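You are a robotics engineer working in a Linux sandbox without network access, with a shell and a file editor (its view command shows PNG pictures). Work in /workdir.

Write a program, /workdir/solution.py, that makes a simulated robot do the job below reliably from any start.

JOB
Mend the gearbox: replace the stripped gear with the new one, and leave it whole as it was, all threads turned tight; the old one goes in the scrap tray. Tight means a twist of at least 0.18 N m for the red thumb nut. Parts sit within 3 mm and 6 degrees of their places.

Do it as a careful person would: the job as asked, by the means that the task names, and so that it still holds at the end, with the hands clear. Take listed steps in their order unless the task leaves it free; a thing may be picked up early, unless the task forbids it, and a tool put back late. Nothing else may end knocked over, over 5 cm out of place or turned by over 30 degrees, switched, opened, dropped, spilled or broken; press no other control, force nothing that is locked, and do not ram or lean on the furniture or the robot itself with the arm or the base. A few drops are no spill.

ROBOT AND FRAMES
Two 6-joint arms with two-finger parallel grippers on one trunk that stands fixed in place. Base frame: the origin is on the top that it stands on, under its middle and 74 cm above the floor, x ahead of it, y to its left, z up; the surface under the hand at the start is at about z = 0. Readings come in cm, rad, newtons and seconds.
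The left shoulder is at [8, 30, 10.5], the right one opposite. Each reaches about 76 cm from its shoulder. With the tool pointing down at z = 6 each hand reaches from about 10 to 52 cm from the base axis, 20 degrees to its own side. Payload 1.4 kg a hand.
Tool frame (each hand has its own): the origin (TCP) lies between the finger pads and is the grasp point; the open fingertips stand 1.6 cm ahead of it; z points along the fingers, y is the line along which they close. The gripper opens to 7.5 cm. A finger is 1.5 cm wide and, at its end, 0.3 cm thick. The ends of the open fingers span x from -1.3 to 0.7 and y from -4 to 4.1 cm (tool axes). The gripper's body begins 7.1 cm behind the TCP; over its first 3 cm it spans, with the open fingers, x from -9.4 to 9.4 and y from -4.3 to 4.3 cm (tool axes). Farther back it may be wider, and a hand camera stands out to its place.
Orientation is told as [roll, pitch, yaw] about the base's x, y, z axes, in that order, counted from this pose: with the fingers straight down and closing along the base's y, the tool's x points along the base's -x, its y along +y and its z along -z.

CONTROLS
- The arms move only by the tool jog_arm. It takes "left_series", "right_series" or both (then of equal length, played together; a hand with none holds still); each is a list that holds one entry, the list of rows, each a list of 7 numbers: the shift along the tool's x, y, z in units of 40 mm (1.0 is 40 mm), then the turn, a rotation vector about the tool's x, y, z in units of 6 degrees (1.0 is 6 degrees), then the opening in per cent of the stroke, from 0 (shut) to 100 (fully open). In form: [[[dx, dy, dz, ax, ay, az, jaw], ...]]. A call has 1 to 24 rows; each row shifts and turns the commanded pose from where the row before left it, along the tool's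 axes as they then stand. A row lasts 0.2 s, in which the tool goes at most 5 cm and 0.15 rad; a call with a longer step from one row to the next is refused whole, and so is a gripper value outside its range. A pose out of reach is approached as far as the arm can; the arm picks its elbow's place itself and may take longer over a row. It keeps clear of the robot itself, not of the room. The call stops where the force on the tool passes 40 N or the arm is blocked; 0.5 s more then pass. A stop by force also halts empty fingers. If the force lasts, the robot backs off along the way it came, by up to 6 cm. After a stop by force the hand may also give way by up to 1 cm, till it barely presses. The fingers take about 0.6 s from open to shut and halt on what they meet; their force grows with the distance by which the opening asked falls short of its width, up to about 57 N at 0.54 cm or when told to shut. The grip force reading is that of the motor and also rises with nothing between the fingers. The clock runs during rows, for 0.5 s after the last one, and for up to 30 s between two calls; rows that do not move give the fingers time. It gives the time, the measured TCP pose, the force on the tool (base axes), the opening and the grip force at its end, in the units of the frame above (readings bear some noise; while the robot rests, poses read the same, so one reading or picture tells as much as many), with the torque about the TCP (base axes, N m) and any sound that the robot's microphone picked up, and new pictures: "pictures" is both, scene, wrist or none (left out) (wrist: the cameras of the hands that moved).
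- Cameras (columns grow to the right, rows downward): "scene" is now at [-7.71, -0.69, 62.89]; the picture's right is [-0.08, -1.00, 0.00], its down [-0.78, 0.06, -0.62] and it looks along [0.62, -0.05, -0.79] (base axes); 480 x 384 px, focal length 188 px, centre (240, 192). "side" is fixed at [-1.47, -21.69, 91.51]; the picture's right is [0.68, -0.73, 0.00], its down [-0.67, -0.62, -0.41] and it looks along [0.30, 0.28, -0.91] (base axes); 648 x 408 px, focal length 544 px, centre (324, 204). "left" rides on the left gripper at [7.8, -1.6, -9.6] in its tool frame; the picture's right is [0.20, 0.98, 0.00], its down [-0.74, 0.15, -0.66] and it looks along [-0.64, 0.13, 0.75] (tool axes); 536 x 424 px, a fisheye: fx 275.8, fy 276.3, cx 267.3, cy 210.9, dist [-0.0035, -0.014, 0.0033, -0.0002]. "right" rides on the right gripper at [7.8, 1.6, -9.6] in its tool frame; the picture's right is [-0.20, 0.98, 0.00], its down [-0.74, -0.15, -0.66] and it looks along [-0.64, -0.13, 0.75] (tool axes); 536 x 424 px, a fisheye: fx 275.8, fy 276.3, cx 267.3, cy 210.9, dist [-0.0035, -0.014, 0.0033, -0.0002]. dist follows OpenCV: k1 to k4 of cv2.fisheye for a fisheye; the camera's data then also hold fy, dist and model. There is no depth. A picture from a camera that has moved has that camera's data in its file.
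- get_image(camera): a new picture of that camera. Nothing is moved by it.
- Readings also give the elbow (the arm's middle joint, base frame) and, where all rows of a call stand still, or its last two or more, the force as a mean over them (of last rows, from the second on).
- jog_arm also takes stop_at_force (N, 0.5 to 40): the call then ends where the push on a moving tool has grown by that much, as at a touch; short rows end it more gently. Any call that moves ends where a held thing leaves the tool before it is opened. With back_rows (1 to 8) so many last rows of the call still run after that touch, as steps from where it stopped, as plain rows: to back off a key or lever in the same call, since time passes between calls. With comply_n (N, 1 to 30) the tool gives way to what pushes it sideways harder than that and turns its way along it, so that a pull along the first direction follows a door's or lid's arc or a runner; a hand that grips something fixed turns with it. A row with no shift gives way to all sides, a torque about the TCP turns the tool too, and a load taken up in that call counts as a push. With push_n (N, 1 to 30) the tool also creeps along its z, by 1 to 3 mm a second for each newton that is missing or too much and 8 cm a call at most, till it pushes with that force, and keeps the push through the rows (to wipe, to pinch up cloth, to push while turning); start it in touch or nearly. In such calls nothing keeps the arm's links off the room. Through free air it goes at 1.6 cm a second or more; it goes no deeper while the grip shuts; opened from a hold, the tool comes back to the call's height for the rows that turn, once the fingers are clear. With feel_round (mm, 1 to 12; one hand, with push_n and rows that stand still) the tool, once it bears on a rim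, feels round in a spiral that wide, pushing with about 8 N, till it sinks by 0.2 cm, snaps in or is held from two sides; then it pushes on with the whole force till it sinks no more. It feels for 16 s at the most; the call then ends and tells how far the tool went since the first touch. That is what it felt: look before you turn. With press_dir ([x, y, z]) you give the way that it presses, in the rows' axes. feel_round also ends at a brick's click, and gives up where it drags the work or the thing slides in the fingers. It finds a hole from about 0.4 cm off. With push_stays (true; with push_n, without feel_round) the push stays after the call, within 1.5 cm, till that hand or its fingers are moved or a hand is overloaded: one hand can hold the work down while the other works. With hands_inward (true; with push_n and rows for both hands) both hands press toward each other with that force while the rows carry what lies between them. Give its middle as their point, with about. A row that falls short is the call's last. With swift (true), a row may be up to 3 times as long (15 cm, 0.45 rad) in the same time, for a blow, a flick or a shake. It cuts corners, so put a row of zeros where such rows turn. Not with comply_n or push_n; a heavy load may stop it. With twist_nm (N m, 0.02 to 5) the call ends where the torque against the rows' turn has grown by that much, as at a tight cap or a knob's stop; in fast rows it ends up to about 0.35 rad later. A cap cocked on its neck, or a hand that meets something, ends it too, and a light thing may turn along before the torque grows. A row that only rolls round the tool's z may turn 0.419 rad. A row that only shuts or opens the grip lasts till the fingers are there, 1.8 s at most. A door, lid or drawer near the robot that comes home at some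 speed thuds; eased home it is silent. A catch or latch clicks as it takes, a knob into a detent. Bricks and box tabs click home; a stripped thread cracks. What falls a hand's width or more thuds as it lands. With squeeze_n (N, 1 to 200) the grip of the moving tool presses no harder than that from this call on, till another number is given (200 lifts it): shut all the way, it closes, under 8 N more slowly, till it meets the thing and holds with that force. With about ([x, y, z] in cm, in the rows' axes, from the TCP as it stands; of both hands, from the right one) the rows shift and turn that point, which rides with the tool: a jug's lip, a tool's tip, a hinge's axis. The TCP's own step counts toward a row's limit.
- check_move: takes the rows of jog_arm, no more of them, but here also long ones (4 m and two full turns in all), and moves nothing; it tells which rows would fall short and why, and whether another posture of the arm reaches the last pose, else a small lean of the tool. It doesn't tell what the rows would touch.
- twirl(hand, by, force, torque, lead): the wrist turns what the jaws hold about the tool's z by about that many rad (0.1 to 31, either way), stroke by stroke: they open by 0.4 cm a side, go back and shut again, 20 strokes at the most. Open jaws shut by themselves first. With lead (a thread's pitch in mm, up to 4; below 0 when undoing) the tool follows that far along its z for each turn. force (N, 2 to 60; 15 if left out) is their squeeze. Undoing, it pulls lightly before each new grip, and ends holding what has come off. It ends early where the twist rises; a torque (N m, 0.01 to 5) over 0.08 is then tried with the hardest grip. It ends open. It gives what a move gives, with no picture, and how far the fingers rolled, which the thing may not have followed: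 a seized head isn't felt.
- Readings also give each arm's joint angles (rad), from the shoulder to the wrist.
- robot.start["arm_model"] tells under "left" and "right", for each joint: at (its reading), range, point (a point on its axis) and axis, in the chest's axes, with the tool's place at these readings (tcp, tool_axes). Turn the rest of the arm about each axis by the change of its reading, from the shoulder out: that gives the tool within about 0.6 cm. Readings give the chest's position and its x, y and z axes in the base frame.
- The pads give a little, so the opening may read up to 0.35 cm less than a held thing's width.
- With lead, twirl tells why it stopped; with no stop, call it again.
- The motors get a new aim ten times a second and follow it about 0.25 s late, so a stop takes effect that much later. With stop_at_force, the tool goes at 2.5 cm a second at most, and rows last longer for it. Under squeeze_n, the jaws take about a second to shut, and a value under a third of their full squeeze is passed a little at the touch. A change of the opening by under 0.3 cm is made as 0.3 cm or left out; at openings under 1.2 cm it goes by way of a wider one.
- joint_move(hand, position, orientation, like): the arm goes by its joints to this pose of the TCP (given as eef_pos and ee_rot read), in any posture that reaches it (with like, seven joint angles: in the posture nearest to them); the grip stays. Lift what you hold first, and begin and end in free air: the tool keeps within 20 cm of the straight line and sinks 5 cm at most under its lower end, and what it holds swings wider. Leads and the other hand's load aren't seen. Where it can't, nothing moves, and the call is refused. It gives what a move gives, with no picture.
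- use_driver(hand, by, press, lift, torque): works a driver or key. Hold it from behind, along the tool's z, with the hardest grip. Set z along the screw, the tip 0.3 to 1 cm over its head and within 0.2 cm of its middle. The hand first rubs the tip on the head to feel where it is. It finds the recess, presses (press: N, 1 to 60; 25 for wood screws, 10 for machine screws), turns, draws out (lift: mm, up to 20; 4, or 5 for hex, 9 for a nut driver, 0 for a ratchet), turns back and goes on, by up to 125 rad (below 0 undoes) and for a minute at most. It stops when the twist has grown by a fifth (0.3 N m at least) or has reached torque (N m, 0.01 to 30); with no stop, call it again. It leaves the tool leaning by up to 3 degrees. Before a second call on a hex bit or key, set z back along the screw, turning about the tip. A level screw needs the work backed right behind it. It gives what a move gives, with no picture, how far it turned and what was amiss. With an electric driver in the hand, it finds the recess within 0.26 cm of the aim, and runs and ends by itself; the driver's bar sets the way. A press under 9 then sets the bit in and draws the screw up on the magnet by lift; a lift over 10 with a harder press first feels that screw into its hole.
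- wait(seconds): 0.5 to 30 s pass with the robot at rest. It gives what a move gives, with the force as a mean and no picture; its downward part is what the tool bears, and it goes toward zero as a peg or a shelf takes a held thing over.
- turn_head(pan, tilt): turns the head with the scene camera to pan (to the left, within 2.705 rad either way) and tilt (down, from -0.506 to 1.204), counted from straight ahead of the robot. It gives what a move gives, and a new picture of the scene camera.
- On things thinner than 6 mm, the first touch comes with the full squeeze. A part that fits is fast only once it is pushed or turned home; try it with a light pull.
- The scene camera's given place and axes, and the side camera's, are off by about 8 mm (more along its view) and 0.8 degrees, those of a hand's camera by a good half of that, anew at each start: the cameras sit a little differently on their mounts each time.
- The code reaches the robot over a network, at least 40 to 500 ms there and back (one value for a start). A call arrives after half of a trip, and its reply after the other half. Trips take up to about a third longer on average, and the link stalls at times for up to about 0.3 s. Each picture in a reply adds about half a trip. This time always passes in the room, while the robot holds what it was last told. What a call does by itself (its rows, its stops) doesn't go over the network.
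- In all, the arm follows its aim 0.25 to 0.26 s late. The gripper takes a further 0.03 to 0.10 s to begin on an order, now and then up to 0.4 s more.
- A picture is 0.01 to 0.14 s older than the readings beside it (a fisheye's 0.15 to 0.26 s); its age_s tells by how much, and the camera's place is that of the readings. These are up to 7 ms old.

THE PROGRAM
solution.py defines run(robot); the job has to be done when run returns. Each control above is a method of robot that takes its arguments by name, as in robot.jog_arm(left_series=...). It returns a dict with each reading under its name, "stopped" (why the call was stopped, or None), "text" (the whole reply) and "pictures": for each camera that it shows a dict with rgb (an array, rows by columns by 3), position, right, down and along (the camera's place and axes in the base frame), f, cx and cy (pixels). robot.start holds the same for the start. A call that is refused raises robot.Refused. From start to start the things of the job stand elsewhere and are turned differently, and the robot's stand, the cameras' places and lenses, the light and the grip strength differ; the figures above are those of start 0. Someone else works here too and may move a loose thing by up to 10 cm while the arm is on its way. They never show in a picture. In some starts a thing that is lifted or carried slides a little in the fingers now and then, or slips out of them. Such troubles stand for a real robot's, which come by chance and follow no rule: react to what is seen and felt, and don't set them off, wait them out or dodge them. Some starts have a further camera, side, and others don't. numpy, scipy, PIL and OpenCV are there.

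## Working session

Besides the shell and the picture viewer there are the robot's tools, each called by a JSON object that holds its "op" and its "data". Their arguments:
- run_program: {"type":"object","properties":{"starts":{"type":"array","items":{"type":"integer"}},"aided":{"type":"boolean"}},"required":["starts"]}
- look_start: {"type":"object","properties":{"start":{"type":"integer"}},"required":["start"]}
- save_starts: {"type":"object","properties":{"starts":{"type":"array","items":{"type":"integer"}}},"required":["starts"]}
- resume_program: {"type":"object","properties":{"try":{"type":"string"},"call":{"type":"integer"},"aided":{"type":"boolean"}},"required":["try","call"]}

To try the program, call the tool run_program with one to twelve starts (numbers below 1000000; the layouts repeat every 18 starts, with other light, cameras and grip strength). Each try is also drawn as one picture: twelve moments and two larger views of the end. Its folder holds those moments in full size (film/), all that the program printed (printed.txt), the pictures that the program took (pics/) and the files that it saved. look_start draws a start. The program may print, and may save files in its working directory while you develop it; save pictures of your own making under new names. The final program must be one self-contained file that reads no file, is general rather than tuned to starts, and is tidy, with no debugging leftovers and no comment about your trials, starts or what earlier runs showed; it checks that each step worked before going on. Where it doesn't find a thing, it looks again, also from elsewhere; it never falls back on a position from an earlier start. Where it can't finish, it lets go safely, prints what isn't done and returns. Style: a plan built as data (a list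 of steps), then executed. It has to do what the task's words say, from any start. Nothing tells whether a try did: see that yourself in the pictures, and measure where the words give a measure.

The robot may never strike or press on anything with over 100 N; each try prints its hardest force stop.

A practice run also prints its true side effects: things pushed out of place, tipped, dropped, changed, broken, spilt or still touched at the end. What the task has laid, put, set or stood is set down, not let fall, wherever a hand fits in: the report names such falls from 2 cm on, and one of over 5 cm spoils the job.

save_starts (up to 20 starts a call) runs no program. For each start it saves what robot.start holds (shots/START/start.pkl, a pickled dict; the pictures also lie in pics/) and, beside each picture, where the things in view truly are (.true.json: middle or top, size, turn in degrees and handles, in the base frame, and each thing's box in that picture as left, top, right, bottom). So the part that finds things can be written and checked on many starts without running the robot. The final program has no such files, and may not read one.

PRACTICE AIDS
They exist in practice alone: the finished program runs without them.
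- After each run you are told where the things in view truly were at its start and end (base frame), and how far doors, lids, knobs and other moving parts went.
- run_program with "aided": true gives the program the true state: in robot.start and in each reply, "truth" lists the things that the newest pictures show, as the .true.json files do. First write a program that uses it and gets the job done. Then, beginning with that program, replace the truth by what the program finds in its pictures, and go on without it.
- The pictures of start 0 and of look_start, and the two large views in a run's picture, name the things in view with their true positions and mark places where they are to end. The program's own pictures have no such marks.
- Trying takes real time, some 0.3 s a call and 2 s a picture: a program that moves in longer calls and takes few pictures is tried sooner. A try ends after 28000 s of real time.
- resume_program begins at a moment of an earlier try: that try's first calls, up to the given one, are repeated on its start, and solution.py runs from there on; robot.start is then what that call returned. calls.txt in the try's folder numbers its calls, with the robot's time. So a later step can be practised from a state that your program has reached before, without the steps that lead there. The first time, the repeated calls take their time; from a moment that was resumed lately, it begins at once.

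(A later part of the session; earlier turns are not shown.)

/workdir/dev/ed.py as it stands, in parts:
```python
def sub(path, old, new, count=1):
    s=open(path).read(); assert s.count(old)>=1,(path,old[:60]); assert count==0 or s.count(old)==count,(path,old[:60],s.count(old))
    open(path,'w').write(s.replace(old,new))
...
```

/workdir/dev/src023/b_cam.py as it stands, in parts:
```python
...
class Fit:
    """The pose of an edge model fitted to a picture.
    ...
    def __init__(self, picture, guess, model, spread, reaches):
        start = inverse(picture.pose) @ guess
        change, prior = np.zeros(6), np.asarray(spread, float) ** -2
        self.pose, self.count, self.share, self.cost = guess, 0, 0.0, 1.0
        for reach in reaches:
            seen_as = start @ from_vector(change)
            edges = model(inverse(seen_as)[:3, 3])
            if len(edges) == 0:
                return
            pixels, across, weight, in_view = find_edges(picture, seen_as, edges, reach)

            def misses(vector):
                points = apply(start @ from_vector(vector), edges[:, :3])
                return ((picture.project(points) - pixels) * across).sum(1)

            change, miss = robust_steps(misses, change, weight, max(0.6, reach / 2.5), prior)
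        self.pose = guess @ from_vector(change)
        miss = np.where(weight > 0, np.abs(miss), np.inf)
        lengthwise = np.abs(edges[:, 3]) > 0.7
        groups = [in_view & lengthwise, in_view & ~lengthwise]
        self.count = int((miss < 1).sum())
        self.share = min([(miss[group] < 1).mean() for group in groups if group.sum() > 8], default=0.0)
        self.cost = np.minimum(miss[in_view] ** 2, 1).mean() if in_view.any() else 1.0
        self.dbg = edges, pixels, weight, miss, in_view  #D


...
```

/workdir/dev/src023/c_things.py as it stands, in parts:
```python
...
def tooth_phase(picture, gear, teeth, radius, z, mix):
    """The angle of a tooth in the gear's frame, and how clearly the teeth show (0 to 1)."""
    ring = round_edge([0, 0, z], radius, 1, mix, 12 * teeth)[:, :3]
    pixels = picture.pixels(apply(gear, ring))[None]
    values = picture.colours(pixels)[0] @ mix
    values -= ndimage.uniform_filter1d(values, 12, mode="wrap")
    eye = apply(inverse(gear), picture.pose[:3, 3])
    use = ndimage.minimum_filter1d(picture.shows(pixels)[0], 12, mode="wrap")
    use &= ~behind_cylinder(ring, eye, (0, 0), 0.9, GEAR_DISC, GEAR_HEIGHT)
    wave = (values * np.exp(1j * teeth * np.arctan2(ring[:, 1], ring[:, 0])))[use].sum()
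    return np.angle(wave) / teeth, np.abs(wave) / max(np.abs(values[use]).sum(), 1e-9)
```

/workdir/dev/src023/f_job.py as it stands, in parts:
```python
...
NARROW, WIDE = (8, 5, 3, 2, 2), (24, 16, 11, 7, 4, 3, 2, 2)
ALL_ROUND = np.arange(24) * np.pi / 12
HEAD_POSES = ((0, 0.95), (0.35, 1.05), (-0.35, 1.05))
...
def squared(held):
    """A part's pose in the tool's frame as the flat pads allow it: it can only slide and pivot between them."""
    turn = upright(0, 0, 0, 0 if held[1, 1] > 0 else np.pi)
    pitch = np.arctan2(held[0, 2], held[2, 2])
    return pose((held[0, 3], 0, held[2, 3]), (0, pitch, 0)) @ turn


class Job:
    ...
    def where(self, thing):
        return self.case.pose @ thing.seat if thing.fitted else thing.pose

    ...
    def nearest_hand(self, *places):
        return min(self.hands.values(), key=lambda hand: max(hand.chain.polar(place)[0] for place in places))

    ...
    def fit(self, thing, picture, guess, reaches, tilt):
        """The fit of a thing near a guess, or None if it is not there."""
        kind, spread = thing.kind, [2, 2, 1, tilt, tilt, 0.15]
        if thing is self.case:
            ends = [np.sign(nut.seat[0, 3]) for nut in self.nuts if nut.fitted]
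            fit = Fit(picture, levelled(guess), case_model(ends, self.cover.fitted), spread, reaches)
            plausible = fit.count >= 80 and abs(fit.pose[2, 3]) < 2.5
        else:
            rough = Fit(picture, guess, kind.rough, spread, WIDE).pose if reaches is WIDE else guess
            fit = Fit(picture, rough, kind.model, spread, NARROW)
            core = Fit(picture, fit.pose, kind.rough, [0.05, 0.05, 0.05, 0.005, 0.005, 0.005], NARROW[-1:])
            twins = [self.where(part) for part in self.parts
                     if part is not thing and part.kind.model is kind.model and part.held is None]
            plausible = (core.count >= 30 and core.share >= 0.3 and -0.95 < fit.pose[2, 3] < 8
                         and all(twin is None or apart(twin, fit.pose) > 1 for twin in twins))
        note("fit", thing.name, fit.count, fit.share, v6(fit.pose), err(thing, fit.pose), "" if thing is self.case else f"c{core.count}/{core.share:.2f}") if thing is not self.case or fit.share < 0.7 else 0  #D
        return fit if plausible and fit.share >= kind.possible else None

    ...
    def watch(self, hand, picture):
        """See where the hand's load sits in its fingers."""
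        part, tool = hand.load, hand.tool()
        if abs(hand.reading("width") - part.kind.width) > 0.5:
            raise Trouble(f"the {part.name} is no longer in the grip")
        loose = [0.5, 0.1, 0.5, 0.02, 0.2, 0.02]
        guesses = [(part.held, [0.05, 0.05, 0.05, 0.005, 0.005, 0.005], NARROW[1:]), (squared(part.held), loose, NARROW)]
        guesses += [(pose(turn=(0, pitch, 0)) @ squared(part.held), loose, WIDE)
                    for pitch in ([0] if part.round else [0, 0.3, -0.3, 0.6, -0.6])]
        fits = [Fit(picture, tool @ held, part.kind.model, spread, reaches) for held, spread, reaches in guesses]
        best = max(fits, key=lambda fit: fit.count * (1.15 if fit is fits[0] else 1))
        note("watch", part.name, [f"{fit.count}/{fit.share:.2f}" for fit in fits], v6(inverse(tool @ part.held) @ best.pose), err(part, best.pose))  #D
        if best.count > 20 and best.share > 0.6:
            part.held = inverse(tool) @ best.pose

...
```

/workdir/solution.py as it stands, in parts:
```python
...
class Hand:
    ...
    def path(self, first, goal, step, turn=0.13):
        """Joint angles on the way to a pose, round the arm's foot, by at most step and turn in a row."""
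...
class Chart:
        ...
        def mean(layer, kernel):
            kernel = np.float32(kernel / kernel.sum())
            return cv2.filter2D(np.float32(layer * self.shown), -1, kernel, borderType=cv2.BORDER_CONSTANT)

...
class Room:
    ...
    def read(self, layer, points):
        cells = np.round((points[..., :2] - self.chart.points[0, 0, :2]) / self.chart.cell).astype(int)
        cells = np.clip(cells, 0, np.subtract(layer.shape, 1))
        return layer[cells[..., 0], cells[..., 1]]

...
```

```bash
cd /workdir && sed -n 1230,1720p solution.py
```

```text
        raise Trouble("too few good views of the gearbox")
    if hand.fit_mount(pictures) < 0.5:
        raise Trouble("the fingers do not show clearly")
    if hand.fit_offset(views, upright(*job.case.pose[:2, 3], 0, yaw_of(job.case.pose))) > 5:
        raise Trouble("the views of the gearbox do not agree")
    seen = hand.pose_at(views[-1][0]) @ hand.mount @ views[-1][1]
    if apart(seen, job.room.landmark) < 4.5:
        hand.chain.relocate([*(job.room.landmark - seen)[:2, 3], 0])
    job.case.pose = hand.pose_at(views[-1][0]) @ hand.mount @ views[-1][1]


# -------------------------------------------------- picking and setting down

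def opening(part):
    return part.kind.width + 1.5


def crosswise(poses):
    """A cost for tool poses in the gearbox's frame that look along it and see little of its ends."""
    return np.array([0.6 * some[0, 0] ** 2 for some in poses])


def grasps(part):
    return [pointing_down(0, 0, part.kind.grip_z, turn) for turn in (ALL_ROUND if part.round else (0, np.pi))]


def follow_up(job, hand, thing):
    """Look once more from close by. Returns the picture."""
    before, picture = thing.pose, hand.look()
    if not job.spot(thing, picture) or not alike(before, thing.pose, 1):
        raise Trouble(f"the {thing.name} is not where it was")
    return picture


def close_on(hand, part, squeeze):
    width = hand.grip(0, squeeze)
    if abs(width - part.kind.width) > 0.35:
        raise Trouble(f"the fingers closed to {width:.1f} cm on the {part.name}")


def take_up(hand, part, place):
    """Note that the hand holds a part that was at this place."""
    held = inverse(hand.tool()) @ place
    if part.round:
        held = held @ upright(0, 0, 0, -np.arctan2(held[1, 0], held[1, 1]))
    part.held, part.fitted, hand.load = squared(held), False, part


def pick(job, part, hand):
    job.make_way(hand)
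    hand.grip(opening(part))
    if part.fitted:
        anchor, options = job.case, [part.seat @ grasp for grasp in grasps(part)]
        option = job.approach(hand, anchor, options, crosswise(options))
    else:
        anchor, options = part, grasps(part)
        seated = job.case.pose @ part.seat
        later = 0.0 if part.round else np.minimum([hand.strain(seated @ grasp) for grasp in options], 10)
        option = job.approach(hand, anchor, options, later)
    back = pose((0, 0, -1.8))
    hand.move(anchor.pose @ option @ back, 1.2)
    follow_up(job, hand, anchor)
    goal = anchor.pose @ option
    hand.settle(goal @ back, 0.25, 3)
    hand.move(goal, 0.5)
    if hand.tool()[2, 3] > goal[2, 3] + 0.7:
        hand.move(goal @ back, 0.5)
        raise Trouble(f"the fingers do not get down beside the {part.name}")
    hand.settle(goal, 0.07, 4)
    close_on(hand, part, 200)
    take_up(hand, part, job.where(part))
    hand.move(raised(goal, 3.2), 0.4)
    job.watch(hand, hand.look())
    lifted = hand.tool() @ part.held
    if tilt_of(lifted) > 0.12:
        hand.travel(upright(*lifted[:2, 3], TRAVEL_HEIGHT - 1.5, yaw_of(lifted)) @ inverse(part.held))


def awkwardness(hand, part):
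    return min(hand.strain(part.pose @ grasp) for grasp in grasps(part))


def hold(job, part, hand):
    """See to it that the hand holds the part; the other hand passes on what this one cannot reach."""
    if hand.load is part:
        return
    if not part.fitted:
        if part.pose is None:
            job.seek(part)
        other = next(other for other in job.hands.values() if other is not hand)
        if other.load is part or awkwardness(hand, part) > awkwardness(other, part) + 8:
            hold(job, part, other)
            park(job, other, [hand, other])
    if part.fitted and part.kind is NUT:
        unscrew(job, part, hand)
    else:
        pick(job, part, hand)


def let_go(hand):
    part = hand.load
    hand.relax()
    hand.grip(opening(part))
    part.pose = levelled(hand.tool() @ part.held)
    part.held = hand.load = None
    hand.lift(2.5, 0.7)


def set_down(job, hand, place):
    """Lower the load to a place on a level surface and let go."""
    part = hand.load
    hand.travel(raised(place, 2) @ inverse(part.held))
    job.watch(hand, hand.look())
    hand.press(raised(place, -0.4) @ inverse(part.held), 0.4)
    height = (hand.tool() @ part.held)[2, 3] - place[2, 3]
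    if height > 0.9:
        raise Trouble(f"something is in the way of the {part.name}")
    let_go(hand)


def free_places(job, part, hands):
    """Places where a part can lie clear of everything else, best first."""
    points = job.room.chart.points[::2, ::2][job.room.flat[::2, ::2] > min(part.kind.half)]
    for hand in hands:
        distance = length(points[:, :2] - hand.chain.foot)
        points = points[(distance > 17) & (distance < 42) & (points[:, 0] > 11)]
    turns = [0] if part.round else ALL_ROUND[:12]
    places = np.array([upright(*point, turn) for point in points for turn in turns]).reshape(-1, 4, 4)
    half = part.kind.half
    outline = [(x, y, 0) for x in np.linspace(-half[0], half[0], 15) for y in (-half[1], 0, half[1])]
    others = job.lying(part)
    cramped = job.room.crowding(places, outline, job.room.flat, others, 2.0)
    costs = 3 * cramped + 0.3 * job.room.crowding(places, outline, job.room.open, others, 5.0)
    costs += 0.1 * job.room.crowding(places, outline, job.room.flat, others, 4.0)
    costs += 0.03 * length(places[:, :2, 3] - (job.case.pose @ part.seat)[:2, 3])
    costs += sum(0.05 * np.maximum(0, length(places[:, :2, 3] - hand.chain.foot) - 34) for hand in hands)
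    if part.round and job.cover.fitted:
        costs += 0.3 * np.maximum(0, 18 - np.abs(places[:, 1, 3] - job.case.pose[1, 3]))
    return [places[index] for index in np.argsort(costs) if cramped[index] < 2]


def park(job, hand, hands):
    """Set the hand's load down on a free place that all of these hands reach."""
    part, tried = hand.load, []
    for place in free_places(job, part, hands):
        if len(tried) < 12 and all(apart(place, other) > 3 for other in tried):
            tried.append(place)
            options = [place @ upright(0, 0, 0, turn) for turn in (ALL_ROUND[::2] if part.round else (0, np.pi))]
            try:
                place = options[job.choose(hand, [option @ inverse(part.held) for option in options])]
                set_down(job, hand, place)
            except Trouble:
                job.recover()
                if hand.load is None:
                    raise
            else:
                return
    raise Trouble(f"there is no room for the {part.name}")


# ------------------------------------------------------------------ threads

PITCH = 0.1
TIGHT = 0.32  # N m, with a margin for what the reading is off by
SPRING = 0.55  # N m that each further rad takes once a nut bears on the cover


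def over_stud(job, hand, nut):
    """Bring the tool over a nut's stud. Returns the yaws between which it can roll there."""
    options = [nut.seat @ grasp for grasp in grasps(nut)]
    option = job.approach(hand, job.case, options, crosswise(options))
    return hand.sweep(upright_tool(job.case.pose @ option))


def upright_tool(goal):
    return pointing_down(*goal[:3, 3], yaw_of(goal))


def at_stud(job, nut, height, yaw):
    """The tool's pose for a nut whose lower face is at this height on its stud."""
    return pointing_down(*apply(job.case.pose, [*nut.seat[:2, 3], height + NUT.grip_z]), yaw)


def nut_height(job, nut, picture):
    """How high a nut sits on its stud, or None if it is not there."""
    guess = job.case.pose @ raised(nut.seat, 0.2)
    fits = filter(None, [job.fit(nut, picture, guess, reaches, 0.03) for reaches in (NARROW, WIDE)])
    places = [inverse(job.case.pose) @ fit.pose for fit in sorted(fits, key=lambda fit: -fit.count)]
    return places[0][2, 3] if places and apart(places[0], nut.seat) < 0.4 else None


def straddle(job, hand, nut, end):
    """Put the open fingers round a nut on its stud, at one end of their roll."""
    job.make_way(hand)
    hand.grip(opening(nut))
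    sweep = over_stud(job, hand, nut)
    hand.travel(at_stud(job, nut, COVER_TOP + 2, np.mean(sweep)))
    height = nut_height(job, nut, follow_up(job, hand, job.case))
    if height is None:
        nut.pose = job.where(nut)
        job.seek(nut)
        nut.fitted = apart(nut.pose, job.where(nut)) < 1.5
        raise Trouble(f"the {nut.name} does not show on its stud")
    hand.move(at_stud(job, nut, height + 2, sweep[end]), 1)
    hand.settle(at_stud(job, nut, height + 2, sweep[end]), 0.25, 3)
    hand.move(at_stud(job, nut, height, sweep[end]), 0.6)
    return sweep, height


def comes_away(hand):
    """Pull lightly. If what the hand holds stays, so does the hand."""
    start, before = hand.pose_at(hand.goal), hand.tool()[2, 3]
    hand.press(raised(upright_tool(start), before + 1.0 - start[2, 3]), 0.4)
    if hand.tool()[2, 3] - before > 0.55:
        return True
    hand.press(start, 0.6)
    return False


def unscrew(job, nut, hand):
    """Undo a nut stroke by stroke; the hand ends holding it."""
    (low, high), height = straddle(job, hand, nut, 0)
    while height < STUD_TOP + 0.4:
        hand.settle(at_stud(job, nut, min(height, STUD_TOP), low), 0.12, 1)
        close_on(hand, nut, 200)
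        hand.roll(low - high)
        height += PITCH * (high - low) / (2 * np.pi)
        if height > STUD_TOP - 0.45 and comes_away(hand):
            take_up(hand, nut, hand.tool() @ inverse(grasps(nut)[0]))
            return
        hand.grip(NUT.width + 1.2)
        hand.roll(high - low)
    raise Trouble(f"the {nut.name} does not come off")


def start_thread(job, nut, hand):
    """Set a nut on its stud and turn it until the thread has taken."""
    hold(job, nut, hand)
    low, high = over_stud(job, hand, nut)
    turn = high - yaw_of(job.case.pose @ nut.seat @ inverse(nut.held))
    top = line_up(job, hand, raised(nut.seat, STUD_TOP - COVER_TOP) @ upright(0, 0, 0, turn), 0.35)
    hand.press(raised(top, -0.9), 0.25)
    hand.roll(high - low)
    if comes_away(hand):
        raise Trouble(f"the {nut.name} has not taken the thread")
    let_go(hand)
    nut.fitted = True


def turn_by_feel(hand, span):
    """Do up the gripped nut by at most span, in shorter steps the harder it goes. Returns whether it is tight."""
    step = 0.12
    while span > 0.05:
        hand.roll(min(step, span))
        twist = hand.twist(TIGHT - 0.08)
        if twist > TIGHT:
            return True
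        span -= step
        step = np.clip((TIGHT + 0.1 - twist) / SPRING, 0.1, 0.7)
    return False


def do_up(job, nut, hand):
    """Turn a nut stroke by stroke until it is tight."""
    (low, high), height = straddle(job, hand, nut, 1)
    while height > COVER_TOP - 0.4:
        start = at_stud(job, nut, max(height, COVER_TOP), high)
        hand.move(start, 1)
        hand.settle(start, 0.12, 1)
        close_on(hand, nut, 200)
        tight = turn_by_feel(hand, high - low)
        hand.grip(NUT.width + 1.2)
        if tight:
            hand.lift(2)
            return
        height -= PITCH * (high - low) / (2 * np.pi)
    raise Trouble(f"the {nut.name} does not get tight")


# ------------------------------------------------------------ fitting parts

def line_up(job, hand, seat, height):
    """Hold the load just over a pose in the gearbox's frame. Returns the tool's pose with the load there."""
    part = hand.load
    for attempt in range(4):
        goal = job.case.pose @ seat @ inverse(part.held)
        hand.travel(raised(goal, height))
        hand.settle(raised(goal, height), 0.05)
        job.watch(hand, follow_up(job, hand, job.case))
        miss = apart(hand.tool() @ part.held, job.case.pose @ raised(seat, height))
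        if miss < 0.08 + 0.03 * attempt:
            break
    return job.case.pose @ seat @ inverse(part.held)


def spiral(count):
    """Shifts that spread evenly outward from none."""
    return [upright(0, 0, 0, 2.4 * k)[:3, 0] * 0.075 * np.sqrt(k) for k in range(count)]


def find_way_in(job, hand, seat, clearance):
    """Touch down lightly, further and further round the aim, until the load sinks in.

    Returns the tool's pose for the load on its seat.
    """
    for index, shift in enumerate(spiral(22)):
        if index % 6 == 0:
            home = line_up(job, hand, seat, clearance + 0.3)
        beside = pose(shift) @ home
        hand.move(raised(beside, clearance + 0.3), 0.3)
        hand.settle(raised(beside, clearance + 0.3), 0.05, 4)
        hand.press(raised(beside, clearance - 0.7), 0.2)
        if hand.tool()[2, 3] < home[2, 3] + clearance - 0.35:
            return pose((*(hand.tool() - home)[:2, 3], 0)) @ home
        hand.move(raised(beside, clearance + 0.9), 0.4)
    raise Trouble(f"the {hand.load.name} does not find its way in")


def press_home(job, hand, seat, clearance, wiggle):
    """Push the load down onto its seat, turning it to and fro where it sticks, and let go."""
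    part, home = hand.load, find_way_in(job, hand, seat, clearance)
    hand.press(raised(home, -0.8), 0.25)
    for turn in (0, wiggle, -2 * wiggle, wiggle):
        if turn:
            hand.roll(turn, 0.04)
        if hand.tool()[2, 3] - home[2, 3] < 0.25:
            let_go(hand)
            return
    hand.move(raised(home, clearance + 0.9), 0.4)
    raise Trouble(f"the {part.name} does not go down onto its seat")


def check_seated(job, hand, part):
    picture = follow_up(job, hand, job.case)
    part.pose = job.case.pose @ part.seat
    if not job.spot(part, picture):
        raise Trouble(f"the {part.name} does not show on its seat")
    off = inverse(job.case.pose @ part.seat) @ part.pose
    if length(off[:2, 3]) > 0.3 or off[2, 3] > 0.35:
        raise Trouble(f"the {part.name} is not on its seat")
    part.fitted = True


# ----------------------------------------------------------------- the steps

def set_aside(job, part):
    hand = job.nearest_hand(job.where(part)) if part.held is None else next(
        hand for hand in job.hands.values() if hand.load is part)
    hold(job, part, hand)
    park(job, hand, [hand])


def tell_ends_apart(job):
    """The gearbox is alike from both ends, but for its gears: see on which side the stripped one is."""
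    hand = job.nearest_hand(job.case.pose, job.tray.pose)
    options = [pointing_down(0, 0, 9, turn) for turn in ALL_ROUND]
    job.approach(hand, job.case, options, 3 * crosswise(options))
    picture = follow_up(job, hand, job.case)
    flips = [upright(0, 0, 0, turn) for turn in (0, np.pi)]
    fits = [job.fit(job.old, picture, job.case.pose @ flip @ job.old.seat, NARROW, 0.03) for flip in flips]
    counts = [fit.count if fit else 0 for fit in fits]
    if max(counts) == 0:
        raise Trouble("the stripped gear does not show")
    flip = flips[int(np.argmax(counts))]
    job.case.pose = job.case.pose @ flip
    for part in (job.cover, *job.nuts):
        part.seat = flip @ part.seat


def scrap(job, part):
    if job.tray.pose is None:
        job.seek(job.tray)
    hand = job.nearest_hand(job.tray.pose)
    hold(job, part, hand)
    floor = upright(0, 0, 0.4)
    option = job.approach(hand, job.tray, [floor @ upright(0, 0, 0, turn) @ inverse(part.held) for turn in ALL_ROUND])
    set_down(job, hand, job.tray.pose @ option @ part.held)
    hand.lift(4)
    picture = hand.look()
    if not job.spot(job.tray, picture) or not job.tray.covers(part.pose):
        raise Trouble(f"the {part.name} is not in the tray")


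def meshing_turn(job, hand, picture):
    """How to turn the held gear in the gearbox's frame so that its teeth fall between the large gear's."""
    large, clear = tooth_phase(picture, job.case.pose @ upright(GEARS[2][0], 0, WELL_FLOOR), 26, 2.65, 0.4, -BLUE)
    own, own_clear = tooth_phase(picture, hand.tool() @ hand.load.held, 22, 2.0, GEAR_DISC, RED)
    return np.pi / 22 - 26 / 22 * large - own


def fit_gear(job, gear):
    if gear.pose is None:
        job.seek(gear)
    hand = job.nearest_hand(job.case.pose, gear.pose)
    hold(job, gear, hand)
    options = [gear.seat @ upright(0, 0, 0, turn) @ inverse(gear.held) for turn in ALL_ROUND]
    seat = job.approach(hand, job.case, options, crosswise(options)) @ gear.held
    picture = follow_up(job, hand, job.case)
    job.watch(hand, picture)
    turn = wrap(meshing_turn(job, hand, picture) - yaw_of(seat), 2 * np.pi / 22)
    press_home(job, hand, gear.seat @ upright(0, 0, 0, yaw_of(seat) + turn), GEAR_HEIGHT, 0.12)
    check_seated(job, hand, gear)


def fit_cover(job, cover):
    hand = job.nearest_hand(job.case.pose, cover.pose)
    hold(job, cover, hand)
    options = [cover.seat @ upright(0, 0, 0, turn) @ inverse(cover.held) for turn in (0, np.pi)]
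    seat = job.approach(hand, job.case, options, np.array([0, 15])) @ cover.held
    job.watch(hand, hand.look())
    press_home(job, hand, seat, STUD_TOP - CASE_TOP, 0.02)
    cover.seat = seat
    check_seated(job, hand, cover)


def screw_on(job, nut):
    hand = job.nearest_hand(job.case.pose @ nut.seat)
    if not nut.fitted:
        start_thread(job, nut, hand)
    do_up(job, nut, hand)
    height = nut_height(job, nut, follow_up(job, hand, job.case))
    if height is None:
        raise Trouble(f"the {nut.name} does not show on its stud")
    if height > COVER_TOP + 0.3:
        unscrew(job, nut, hand)
        raise Trouble(f"the {nut.name} got tight before it was down on the cover")


# ------------------------------------------------------------------ the plan

Step = namedtuple("Step", "words action names", defaults=[()])
PLAN = [
    Step("look over the table", survey),
    Step("draw the hands back", draw_back),
    Step("calibrate the left hand", calibrate, ["left"]),
    Step("calibrate the right hand", calibrate, ["right"]),
    Step("undo the right nut", set_aside, ["right nut"]),
    Step("undo the left nut", set_aside, ["left nut"]),
    Step("lift the cover off", set_aside, ["cover"]),
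    Step("find the stripped gear", tell_ends_apart),
    Step("put the stripped gear in the scrap tray", scrap, ["stripped gear"]),
    Step("fit the new gear", fit_gear, ["new gear"]),
    Step("fit the cover", fit_cover, ["cover"]),
    Step("screw the right nut on tight", screw_on, ["right nut"]),
    Step("screw the left nut on tight", screw_on, ["left nut"]),
    Step("take the hands clear", draw_back),
]
TRIES = 8


def empty_hands(job):
    """Set down what the hands hold."""
    for hand in job.hands.values():
        if hand.load:
            park(job, hand, [hand])


def carry_out(job, step):
    """Try a step until it works, now and then with a fresh grip. Returns the last trouble if it never does."""
    for attempt in range(1, TRIES + 1):
        try:
            job.recover()
            if attempt % 3 == 0:
                empty_hands(job)
            step.action(job, *map(job.named, step.names))
            return None
        except Trouble as trouble:
            last = trouble
    return last


def give_up(job):
    """Set down what the hands hold and take them clear."""
    for action in (Job.recover, empty_hands, Job.make_way):
        with suppress(Trouble):
            action(job)


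def run(robot):
    job = Job(robot)
    for index, step in enumerate(PLAN):
        trouble = carry_out(job, step)
        if trouble:
            give_up(job)
            print(f"Stopped: {trouble}. Not done: {'; '.join(step.words for step in PLAN[index:])}.")
            return
    print("The gearbox is mended.")
```

```bash
cd /workdir && cat > dev/t25.py <<'E'
import ast,re,collections,sys
src=open('/workdir/solution.py').read()
tree=ast.parse(src)
words=collections.Counter(re.findall(r'[A-Za-z_]\w*',src))
for n in ast.walk(tree):
    if isinstance(n,(ast.FunctionDef,ast.ClassDef)) and words[n.name]<2: print('unused def',n.name)
    if isinstance(n,ast.FunctionDef):
        st={x.id for x in ast.walk(n) if isinstance(x,ast.Name) and isinstance(x.ctx,ast.Store)}
        ld={x.id for x in ast.walk(n) if isinstance(x,ast.Name) and isinstance(x.ctx,ast.Load)}
        args={a.arg for a in n.args.args}
        u=(st|args)-ld-{'_','self'}
        if u: print('unused local',n.name,u)
for n in tree.body:
    if isinstance(n,ast.Assign):
        for x in ast.walk(n):
            if isinstance(x,ast.Name) and isinstance(x.ctx,ast.Store) and words[x.id]<2: print('unused global',x.id)
sa={x.attr for x in ast.walk(tree) if isinstance(x,ast.Attribute) and isinstance(x.ctx,ast.Store)}
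la={x.attr for x in ast.walk(tree) if isinstance(x,ast.Attribute) and isinstance(x.ctx,ast.Load)}
print('attrs never read',sa-la)
for i,l in enumerate(src.splitlines(),1):
    if len(l)>120: print('long',i,len(l))
    if l!=l.rstrip(): print('trailing',i)
    if re.search(r'#D|note\(|pickle|truth|open\(',l): print('left',i,l)
E
python3 dev/t25.py; grep -n "#D" src/[a-z]_*.py | cut -c1-190; cat src/mk.py; cat dev/ed.py
```

```text
unused local redness {'colours'}
unused local greyness {'colours'}
unused local blueness {'colours'}
unused local meshing_turn {'clear', 'own_clear'}
unused def run
attrs never read {'cost'}
long 1165 121
src/a_geo.py:14:import pickle  #D
src/b_cam.py:169:        self.dbg = edges, pixels, weight, miss, in_view  #D
src/d_hand.py:196:                note("STOP", self.side, stopped[:70])  #D
src/d_hand.py:212:        lags(self, path, lead)  #D
src/d_hand.py:256:        note(self.side, "settle", tolerance, attempt, tries, error[:3])  #D
src/d_hand.py:277:        note("twists", twists) if len(twists) > 1 else 0  #D
src/d_hand.py:287:        keep(self, picture)  #D
src/d_hand.py:335:        note(self.side, "offset", np.degrees(self.offset).round(1), result.x[6:], np.abs(result.fun[:-9]).max())  #D
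src/f_job.py:70:                note("choose", hand.side, poses[index][:3, 3], np.degrees(yaw_of(poses[index])), costs[index], hand.solve(poses[index])[5])  #D
src/f_job.py:111:        note("fit", thing.name, fit.count, fit.share, v6(fit.pose), err(thing, fit.pose), "" if thing is self.case else f"c{core.count}/{core.share:.2f}") if thing is not se
src/f_job.py:138:            note("tray", len(found), err(thing, found[0]) if found else "")  #D
src/f_job.py:172:            note("seek", thing.name, lead[:3, 3])  #D
src/f_job.py:195:        note("watch", part.name, [f"{fit.count}/{fit.share:.2f}" for fit in fits], v6(inverse(tool @ part.held) @ best.pose), err(part, best.pose))  #D
src/g_steps.py:16:                    note("survey", thing.name, score, err(thing, place))  #D
src/g_steps.py:163:    note("set down", part.name, height, hand.reading("force"))  #D
src/g_steps.py:187:    note("places", part.name, len(places), np.sort(costs)[:1])  #D
src/g_steps.py:263:    note("pull", hand.tool()[2, 3] - before, hand.reading("force"))  #D
src/g_steps.py:273:    note("unscrew", nut.name, np.degrees(high - low), height)  #D
src/g_steps.py:280:            note("off at", height)  #D
src/g_steps.py:295:    note("on stud", hand.tool()[:3, 3] - top[:3, 3], hand.reading("force"))  #D
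src/g_steps.py:309:        note("turn", step, twist, hand.reading("force"), (hand.aim - hand.joints())[5] * 1e3)  #D
src/g_steps.py:320:    note("do up", nut.name, np.degrees(high - low), height)  #D
src/g_steps.py:327:        note("stroke", height, tight, tr("case"))  #D
src/g_steps.py:347:        note("line up", miss, err(part, hand.tool() @ part.held), err(job.case, job.case.pose))  #D
src/g_steps.py:370:        note("peck", index, hand.tool()[:3, 3] - raised(home, clearance)[:3, 3], shift[:2], hand.reading("force"))  #D
src/g_steps.py:384:        note("press", hand.tool()[2, 3] - home[2, 3], hand.reading("force"))  #D
src/g_steps.py:398:    note("seated", part.name, v6(off))  #D
src/g_steps.py:448:    note("teeth", np.degrees([large, own]), clear, own_clear)  #D
src/g_steps.py:483:    note("tight at", height)  #D
src/z_main.py:36:            note("==", step.words)  #D
src/z_main.py:37:            stash(job, step)  #D
src/z_main.py:45:            note("TROUBLE", trouble)  #D
import sys,glob,os
# mk.py [main.py] [resume_run call]   |   mk.py final      (xm.py = the job with logging)
os.chdir('/workdir/src');a=sys.argv[1:]
parts=sorted(glob.glob('[a-h]_*.py'));lib=''.join(open(p).read() for p in parts)+open('z_main.py').read()
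if a and a[0]=='final':
    open('../solution.py','w').write(''.join(l for l in lib.splitlines(True) if not l.rstrip().endswith('#D')))
else:
    lib+=open('dbg.py').read();open('/workdir/dev/L.py','w').write(lib)
    if a: open('../solution.py','w').write(lib+open(a[0]).read()+(f"\nRESUME=('{a[1]}',{a[2]})\n" if len(a)>1 else ''))
def sub(path, old, new, count=1):
    s=open(path).read(); assert s.count(old)>=1,(path,old[:60]); assert count==0 or s.count(old)==count,(path,old[:60],s.count(old))
    open(path,'w').write(s.replace(old,new))
def block(path, start, end, new):
    s=open(path).read();a=s.index(start);b=s.index(end,a+1) if end else len(s)
    open(path,'w').write(s[:a]+new+s[b:])
```

```bash
cd /workdir && python3 - <<'E'
import sys; sys.path.insert(0,'dev')
from ed import *
sub('src/b_cam.py','self.pose, self.count, self.share, self.cost = guess, 0, 0.0, 1.0','self.pose, self.count, self.share = guess, 0, 0.0')
sub('src/b_cam.py','        self.cost = np.minimum(miss[in_view] ** 2, 1).mean() if in_view.any() else 1.0\n','')
sub('src/c_things.py','''    """The angle of a tooth in the gear's frame, and how clearly the teeth show (0 to 1)."""''','''    """The angle of a tooth in the gear's frame."""''')
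sub('src/c_things.py','    return np.angle(wave) / teeth, np.abs(wave) / max(np.abs(values[use]).sum(), 1e-9)','    return np.angle(wave) / teeth')
sub('src/g_steps.py','    large, clear = tooth_phase','    large = tooth_phase')
sub('src/g_steps.py','    own, own_clear = tooth_phase','    own = tooth_phase')
sub('src/g_steps.py','np.degrees([large, own]), clear, own_clear)','np.degrees([large, own]))')
sub('src/f_job.py','''        loose = [0.5, 0.1, 0.5, 0.02, 0.2, 0.02]
        guesses = [(part.held, [0.05, 0.05, 0.05, 0.005, 0.005, 0.005], NARROW[1:]), (squared(part.held), loose, NARROW)]
''','''        loose = [0.5, 0.1, 0.5, 0.02, 0.2, 0.02]
        guesses = [(part.held, PINNED, NARROW[1:]), (squared(part.held), loose, NARROW)]
''')
sub('src/f_job.py','core = Fit(picture, fit.pose, kind.rough, [0.05, 0.05, 0.05, 0.005, 0.005, 0.005], NARROW[-1:])','core = Fit(picture, fit.pose, kind.rough, PINNED, NARROW[-1:])')
sub('src/f_job.py','ALL_ROUND = np.arange','PINNED = (0.05, 0.05, 0.05, 0.005, 0.005, 0.005)\nALL_ROUND = np.arange')
sub('src/g_steps.py','''    hand = job.nearest_hand(job.where(part)) if part.held is None else next(
        hand for hand in job.hands.values() if hand.load is part)
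''','''    holders = [hand for hand in job.hands.values() if hand.load is part]
    hand = holders[0] if holders else job.nearest_hand(job.where(part))
''')
E
python3 src/mk.py final && python3 dev/t25.py && python3 -m py_compile solution.py && mkdir -p dev/src024 && cp src/*.py dev/src024/ && cp solution.py dev/final024.py && md5sum solution.py && grep -n "cost\b" solution.py | head
```

```text
unused local redness {'colours'}
unused local greyness {'colours'}
unused local blueness {'colours'}
unused def run
attrs never read set()
7a70048f9b8c6b8abbb8d6f0a11700c1  solution.py
1248:    """A cost for tool poses in the gearbox's frame that look along it and see little of its ends."""
```

{"op": "run_program", "data": {"starts": [36,37,38,39,40,41], "aided": false}}

```text
start 36: the program ran to its end; ended at 1288 s after 710 calls; force stops 0; side effects: none; picture: runs/024_start36/film.png
truly, at the start (base frame, cm): gearbox case middle [20.2, 0.3, 3.2], turned -89.0 degrees; small gear middle [20.1, 5.1, 3.9], turned -89.0 degrees; large gear middle [20.3, -3.4, 3.9], turned -89.0 degrees; new gear middle [26.1, -26.0, 1.6], turned -102.0 degrees; gearbox cover middle [20.2, 0.3, 6.4], turned -89.0 degrees; red thumb nut middle [20.0, 8.7, 6.4], turned -89.0 degrees; red thumb nut middle [20.5, -8.1, 6.4], turned -89.0 degrees; stripped gear middle [20.4, 1.5, 3.9], turned -80.0 degrees; scrap tray top [29.7, 20.9, 0.4], turned -113.0 degrees; scrap tray middle [29.7, 20.9, 1.6], turned -113.0 degrees; blue spares tray middle [27.8, -33.0, 0.5], turned -110.0 degrees; green plug middle [26.0, 43.2, 0.7], turned 180.0 degrees; blue plug middle [20.7, 43.4, 0.7], turned -180.0 degrees; gearbox leaflet middle [56.7, -5.5, 13.3], turned -94.0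 degrees; yellow plug middle [15.5, 43.2, 0.7], turned 180.0 degrees; shirt basket middle [34.0, -63.2, 4.0], turned 180.0 degrees
truly, at the end (base frame, cm): gearbox case middle [20.2, 0.3, 3.2], turned -89.0 degrees; small gear middle [20.1, 5.1, 3.9], turned -89.0 degrees; large gear middle [20.3, -3.4, 3.9], turned -89.0 degrees; new gear middle [20.2, 1.4, 3.9], turned -65.0 degrees; gearbox cover middle [20.2, 0.4, 6.3], turned -89.0 degrees; red thumb nut middle [20.0, 8.7, 6.4], turned -102.0 degrees; red thumb nut middle [20.4, -8.1, 6.4], turned -94.0 degrees; stripped gear middle [29.7, 21.2, 1.6], turned -1.0 degrees; scrap tray top [29.7, 20.9, 0.4], turned -113.0 degrees; blue spares tray middle [27.8, -33.0, 0.5], turned -110.0 degrees; scrap tray middle [29.7, 20.9, 1.6], turned -113.0 degrees; green plug middle [26.0, 43.2, 0.7], turned 180.0 degrees; blue plug middle [20.7, 43.4, 0.7], turned -180.0 degrees; yellow plug middle [15.5, 43.2, 0.7], turned 180.0 degrees; teal club t-shirt middle [33.1, -64.2, 3.9], its own corners (two of the hem, then the upper outer ends) [[41.2, -64.7, 0.6], [33.6, -66.5, 0.5], [31.5, -54.4, 0.5], [39.2, -71.5, 0.7]], the middle of its top edge [23.9, -58.9, 0.6], 17% lying open; shirt basket middle [34.0, -63.2, 4.0], turned 180.0 degrees
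truly, parts that move: pizza box inner wall turns from 90 (shut) to 0 (open) degrees: 0 at the start, 0 to 0 on the way, 0 at the end
The gearbox is mended.

start 37: the program ran to its end; ended at 1442 s after 689 calls; force stops 0; side effects: none; picture: runs/024_start37/film.png
truly, at the start (base frame, cm): gearbox case middle [21.0, -3.2, 3.2], turned -86.0 degrees; small gear middle [20.7, 1.6, 3.9], turned -86.0 degrees; large gear middle [21.3, -6.9, 3.9], turned -86.0 degrees; new gear middle [26.2, -25.4, 1.6], turned -78.0 degrees; gearbox cover middle [21.0, -3.2, 6.4], turned -86.0 degrees; red thumb nut middle [20.5, 5.2, 6.4], turned -86.0 degrees; red thumb nut middle [21.6, -11.6, 6.4], turned -86.0 degrees; stripped gear middle [21.1, -2.0, 3.9], turned -78.0 degrees; scrap tray top [24.0, 23.1, 0.4], turned -101.0 degrees; blue spares tray middle [30.6, -31.1, 0.5], turned -86.0 degrees; scrap tray middle [24.0, 23.1, 1.6], turned -101.0 degrees; green plug middle [26.0, 43.2, 0.7], turned 180.0 degrees; blue plug middle [20.7, 43.4, 0.7], turned -180.0 degrees; gearbox leaflet middle [56.4, 1.7, 13.3], turned -99.0 degrees; shirt basket middle [34.0, -63.2, 4.0], turned 180.0 degrees; teal club t-shirt middle [33.1, -64.2, 3.9], its own corners (two of the hem, then the upper outer ends) [[41.2, -64.7, 0.6], [33.6, -66.5, 0.5], [31.5, -54.4, 0.5], [39.2, -71.5, 0.7]], the middle of its top edge [23.9, -58.9, 0.6], 17% lying open
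truly, at the end (base frame, cm): gearbox case middle [21.1, -3.1, 3.2], turned -87.0 degrees; small gear middle [20.9, 1.6, 3.9], turned -87.0 degrees; large gear middle [21.3, -6.8, 3.9], turned -87.0 degrees; new gear middle [21.1, -2.0, 3.9], turned -48.0 degrees; gearbox cover middle [21.0, -3.2, 6.3], turned -87.0 degrees; red thumb nut middle [20.7, 5.2, 6.4], turned -87.0 degrees; red thumb nut middle [21.5, -11.5, 6.4], turned 6.0 degrees; stripped gear middle [24.5, 23.5, 1.6], turned -20.0 degrees; scrap tray top [24.0, 23.1, 0.4], turned -101.0 degrees; blue spares tray middle [30.6, -31.1, 0.5], turned -86.0 degrees; scrap tray middle [24.0, 23.1, 1.6], turned -101.0 degrees; green plug middle [26.0, 43.2, 0.7], turned 180.0 degrees; blue plug middle [20.7, 43.4, 0.7], turned -180.0 degrees; teal club t-shirt middle [33.1, -64.2, 3.9], its own corners (two of the hem, then the upper outer ends) [[41.2, -64.7, 0.6], [33.6, -66.5, 0.5], [31.5, -54.4, 0.5], [39.2, -71.5, 0.7]], the middle of its top edge [23.9, -58.9, 0.6], 17% lying open; shirt basket middle [34.0, -63.2, 4.0], turned 180.0 degrees; gearbox leaflet middle [56.4, 1.7, 13.3], turned -99.0 degrees
The gearbox is mended.

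start 38: the program ran to its end; ended at 1254 s after 725 calls; force stops 0; side effects: none; picture: runs/024_start38/film.png
truly, at the start (base frame, cm): gearbox case middle [25.5, -2.4, 3.2], turned -102.0 degrees; small gear middle [26.5, 2.3, 3.9], turned -102.0 degrees; large gear middle [24.7, -6.0, 3.9], turned -102.0 degrees; new gear middle [25.5, -29.0, 1.6], turned -82.0 degrees; gearbox cover middle [25.5, -2.4, 6.4], turned -102.0 degrees; red thumb nut middle [27.3, 5.8, 6.4], turned -102.0 degrees; red thumb nut middle [23.6, -10.6, 6.4], turned -102.0 degrees; stripped gear middle [25.8, -1.3, 3.9], turned -94.0 degrees; scrap tray top [28.5, 22.1, 0.4], turned -55.0 degrees; blue spares tray middle [29.5, -35.0, 0.5], turned -90.0 degrees; scrap tray middle [28.5, 22.1, 1.6], turned -55.0 degrees; green plug middle [26.0, 43.2, 0.7], turned 180.0 degrees; gearbox leaflet middle [55.2, -12.7, 13.3], turned -82.0 degrees; blue plug middle [20.7, 43.4, 0.7], turned -180.0 degrees; shirt basket middle [34.0, -63.2, 4.0], turned 180.0 degrees; teal club t-shirt middle [33.1, -64.2, 3.9], its own corners (two of the hem, then the upper outer ends) [[41.2, -64.7, 0.6], [33.6, -66.5, 0.5], [31.5, -54.4, 0.5], [39.2, -71.5, 0.7]], the middle of its top edge [23.9, -58.9, 0.6], 17% lying open
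truly, at the end (base frame, cm): gearbox case middle [25.4, -2.4, 3.2], turned -103.0 degrees; small gear middle [26.5, 2.3, 3.9], turned -103.0 degrees; large gear middle [24.6, -6.0, 3.9], turned -103.0 degrees; new gear middle [25.7, -1.2, 3.9], turned -30.0 degrees; gearbox cover middle [25.3, -2.4, 6.3], turned -103.0 degrees; red thumb nut middle [27.3, 5.8, 6.4], turned -102.0 degrees; red thumb nut middle [23.5, -10.5, 6.4], turned -40.0 degrees; stripped gear middle [28.6, 22.2, 1.6], turned -122.0 degrees; scrap tray top [28.5, 22.1, 0.4], turned -55.0 degrees; blue spares tray middle [29.5, -35.0, 0.5], turned -90.0 degrees; scrap tray middle [28.5, 22.1, 1.6], turned -55.0 degrees; green plug middle [26.0, 43.2, 0.7], turned 180.0 degrees; blue plug middle [20.7, 43.4, 0.7], turned -180.0 degrees; gearbox leaflet middle [55.2, -12.7, 13.3], turned -82.0 degrees; shirt basket middle [34.0, -63.2, 4.0], turned 180.0 degrees; teal club t-shirt middle [33.1, -64.2, 3.9], its own corners (two of the hem, then the upper outer ends) [[41.2, -64.7, 0.6], [33.6, -66.5, 0.5], [31.5, -54.4, 0.5], [39.2, -71.5, 0.7]], the middle of its top edge [23.9, -58.9, 0.6], 17% lying open
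The gearbox is mended.

start 39: the program ran to its end; ended at 1283 s after 698 calls; force stops 0; side effects: none; picture: runs/024_start39/film.png
truly, at the start (base frame, cm): gearbox case middle [25.1, -2.9, 3.2], turned -86.0 degrees; small gear middle [24.7, 1.9, 3.9], turned -86.0 degrees; large gear middle [25.3, -6.6, 3.9], turned -86.0 degrees; new gear middle [18.7, -24.2, 1.6], turned -80.0 degrees; gearbox cover middle [25.1, -2.9, 6.4], turned -86.0 degrees; red thumb nut middle [24.5, 5.5, 6.4], turned -86.0 degrees; red thumb nut middle [25.6, -11.3, 6.4], turned -86.0 degrees; stripped gear middle [25.1, -1.7, 3.9], turned -78.0 degrees; scrap tray top [21.7, 20.6, 0.4], turned -97.0 degrees; blue spares tray middle [22.9, -30.1, 0.5], turned -88.0 degrees; gearbox leaflet middle [47.9, -8.7, 13.3], turned -85.0 degrees; scrap tray middle [21.7, 20.6, 1.6], turned -97.0 degrees; green plug middle [21.0, 43.2, 0.7], turned 180.0 degrees; yellow plug middle [10.5, 43.2, 0.7], turned 180.0 degrees; shirt basket middle [29.0, -63.2, 4.0], turned 180.0 degrees; teal club t-shirt middle [28.1, -64.2, 3.9], its own corners (two of the hem, then the upper outer ends) [[36.2, -64.7, 0.6], [28.6, -66.5, 0.5], [26.5, -54.4, 0.5], [34.2, -71.5, 0.7]], the middle of its top edge [18.9, -58.9, 0.6], 17% lying open
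truly, at the end (base frame, cm): gearbox case middle [25.0, -2.9, 3.2], turned -87.0 degrees; small gear middle [24.7, 1.9, 3.9], turned -87.0 degrees; large gear middle [25.2, -6.6, 3.9], turned -86.0 degrees; new gear middle [24.9, -1.7, 3.9], turned -13.0 degrees; gearbox cover middle [25.0, -2.9, 6.3], turned -87.0 degrees; red thumb nut middle [24.5, 5.5, 6.4], turned -8.0 degrees; red thumb nut middle [25.5, -11.3, 6.4], turned -97.0 degrees; stripped gear middle [22.0, 21.2, 1.6], turned 3.0 degrees; scrap tray top [21.7, 20.6, 0.4], turned -97.0 degrees; blue spares tray middle [22.9, -30.1, 0.5], turned -88.0 degrees; scrap tray middle [21.7, 20.6, 1.6], turned -97.0 degrees; green plug middle [21.0, 43.2, 0.7], turned 180.0 degrees; blue plug middle [15.7, 43.4, 0.7], turned -180.0 degrees; yellow plug middle [10.5, 43.2, 0.7], turned 180.0 degrees; gearbox leaflet middle [47.9, -8.7, 13.3], turned -85.0 degrees; shirt basket middle [29.0, -63.2, 4.0], turned 180.0 degrees
The gearbox is mended.

start 40: the program ran to its end; ended at 1320 s after 698 calls; force stops 0; side effects: none; picture: runs/024_start40/film.png
truly, at the start (base frame, cm): gearbox case middle [23.7, -2.3, 3.2], turned -147.0 degrees; small gear middle [27.7, 0.4, 3.9], turned -147.0 degrees; large gear middle [20.6, -4.3, 3.9], turned -147.0 degrees; new gear middle [26.6, -27.4, 1.6], turned -91.0 degrees; gearbox cover middle [23.7, -2.3, 6.4], turned -147.0 degrees; red thumb nut middle [30.7, 2.4, 6.4], turned -147.0 degrees; red thumb nut middle [16.7, -6.9, 6.4], turned -147.0 degrees; stripped gear middle [24.8, -1.7, 3.9], turned -138.0 degrees; scrap tray top [26.4, 18.9, 0.4], turned -100.0 degrees; blue spares tray middle [29.6, -33.9, 0.5], turned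 -99.0 degrees; scrap tray middle [26.4, 18.9, 1.6], turned -100.0 degrees; green plug middle [26.0, 43.2, 0.7], turned 180.0 degrees; gearbox leaflet middle [55.0, -9.9, 13.3], turned -96.0 degrees; blue plug middle [20.7, 43.4, 0.7], turned -180.0 degrees; shirt basket middle [34.0, -63.2, 4.0], turned 180.0 degrees; teal club t-shirt middle [33.1, -64.2, 3.9], its own corners (two of the hem, then the upper outer ends) [[41.2, -64.7, 0.6], [33.6, -66.5, 0.5], [31.5, -54.4, 0.5], [39.2, -71.5, 0.7]], the middle of its top edge [23.9, -58.9, 0.6], 17% lying open
truly, at the end (base frame, cm): gearbox case middle [23.7, -2.3, 3.2], turned -146.0 degrees; small gear middle [27.7, 0.4, 3.9], turned -146.0 degrees; large gear middle [20.7, -4.3, 3.9], turned -146.0 degrees; new gear middle [24.7, -1.6, 3.9], turned -89.0 degrees; gearbox cover middle [23.7, -2.3, 6.3], turned -146.0 degrees; red thumb nut middle [30.7, 2.4, 6.4], turned -180.0 degrees; red thumb nut middle [16.7, -6.9, 6.4], turned -70.0 degrees; stripped gear middle [26.6, 19.0, 1.6], turned -141.0 degrees; scrap tray top [26.4, 18.9, 0.4], turned -100.0 degrees; blue spares tray middle [29.6, -33.9, 0.5], turned -99.0 degrees; scrap tray middle [26.4, 18.9, 1.6], turned -100.0 degrees; green plug middle [26.0, 43.2, 0.7], turned 180.0 degrees; blue plug middle [20.7, 43.4, 0.7], turned -180.0 degrees; yellow plug middle [15.5, 43.2, 0.7], turned 180.0 degrees; gearbox leaflet middle [55.0, -9.9, 13.3], turned -96.0 degrees; teal club t-shirt middle [33.1, -64.2, 3.9], its own corners (two of the hem, then the upper outer ends) [[41.2, -64.7, 0.6], [33.6, -66.5, 0.5], [31.5, -54.4, 0.5], [39.2, -71.5, 0.7]], the middle of its top edge [23.9, -58.9, 0.6], 17% lying open
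The gearbox is mended.

start 41: the program ran to its end; ended at 1306 s after 699 calls; force stops 0; side effects: none; picture: runs/024_start41/film.png
truly, at the start (base frame, cm): gearbox case middle [30.6, 0.4, 3.2], turned -115.0 degrees; small gear middle [32.6, 4.7, 3.9], turned -115.0 degrees; large gear middle [29.0, -3.0, 3.9], turned -115.0 degrees; new gear middle [26.1, -20.0, 1.6], turned -83.0 degrees; gearbox cover middle [30.6, 0.4, 6.4], turned -115.0 degrees; red thumb nut middle [34.1, 8.0, 6.4], turned -115.0 degrees; red thumb nut middle [27.0, -7.3, 6.4], turned -115.0 degrees; stripped gear middle [31.2, 1.4, 3.9], turned -107.0 degrees; scrap tray top [28.3, 24.3, 0.4], turned -115.0 degrees; blue spares tray middle [30.0, -26.2, 0.5], turned -92.0 degrees; scrap tray middle [28.3, 24.3, 1.6], turned -115.0 degrees; green plug middle [26.0, 48.2, 0.7], turned 180.0 degrees; blue plug middle [20.7, 48.4, 0.7], turned -180.0 degrees; shirt basket middle [34.0, -58.2, 4.0], turned 180.0 degrees; teal club t-shirt middle [33.1, -59.2, 3.9], its own corners (two of the hem, then the upper outer ends) [[41.2, -59.7, 0.6], [33.6, -61.5, 0.5], [31.5, -49.4, 0.5], [39.2, -66.5, 0.7]], the middle of its top edge [23.9, -53.9, 0.6], 17% lying open; yellow plug middle [15.5, 48.2, 0.7], turned 180.0 degrees
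truly, at the end (base frame, cm): gearbox case middle [30.5, 0.4, 3.2], turned -115.0 degrees; small gear middle [32.6, 4.7, 3.9], turned -112.0 degrees; large gear middle [28.9, -3.0, 3.9], turned -114.0 degrees; new gear middle [31.0, 1.4, 3.9], turned -63.0 degrees; gearbox cover middle [30.6, 0.4, 6.3], turned -115.0 degrees; red thumb nut middle [34.1, 8.0, 6.4], turned -123.0 degrees; red thumb nut middle [27.0, -7.2, 6.4], turned -145.0 degrees; stripped gear middle [28.7, 24.6, 1.6], turned -122.0 degrees; scrap tray top [28.3, 24.3, 0.4], turned -115.0 degrees; scrap tray middle [28.3, 24.3, 1.6], turned -115.0 degrees; blue spares tray middle [30.0, -26.2, 0.5], turned -92.0 degrees; green plug middle [26.0, 48.2, 0.7], turned 180.0 degrees; blue plug middle [20.7, 48.4, 0.7], turned -180.0 degrees; yellow plug middle [15.5, 48.2, 0.7], turned 180.0 degrees; teal club t-shirt middle [33.1, -59.2, 3.9], its own corners (two of the hem, then the upper outer ends) [[41.2, -59.7, 0.6], [33.6, -61.5, 0.5], [31.5, -49.4, 0.5], [39.2, -66.5, 0.7]], the middle of its top edge [23.9, -53.9, 0.6], 17% lying open; shirt basket middle [34.0, -58.2, 4.0], turned 180.0 degrees
The gearbox is mended.
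```

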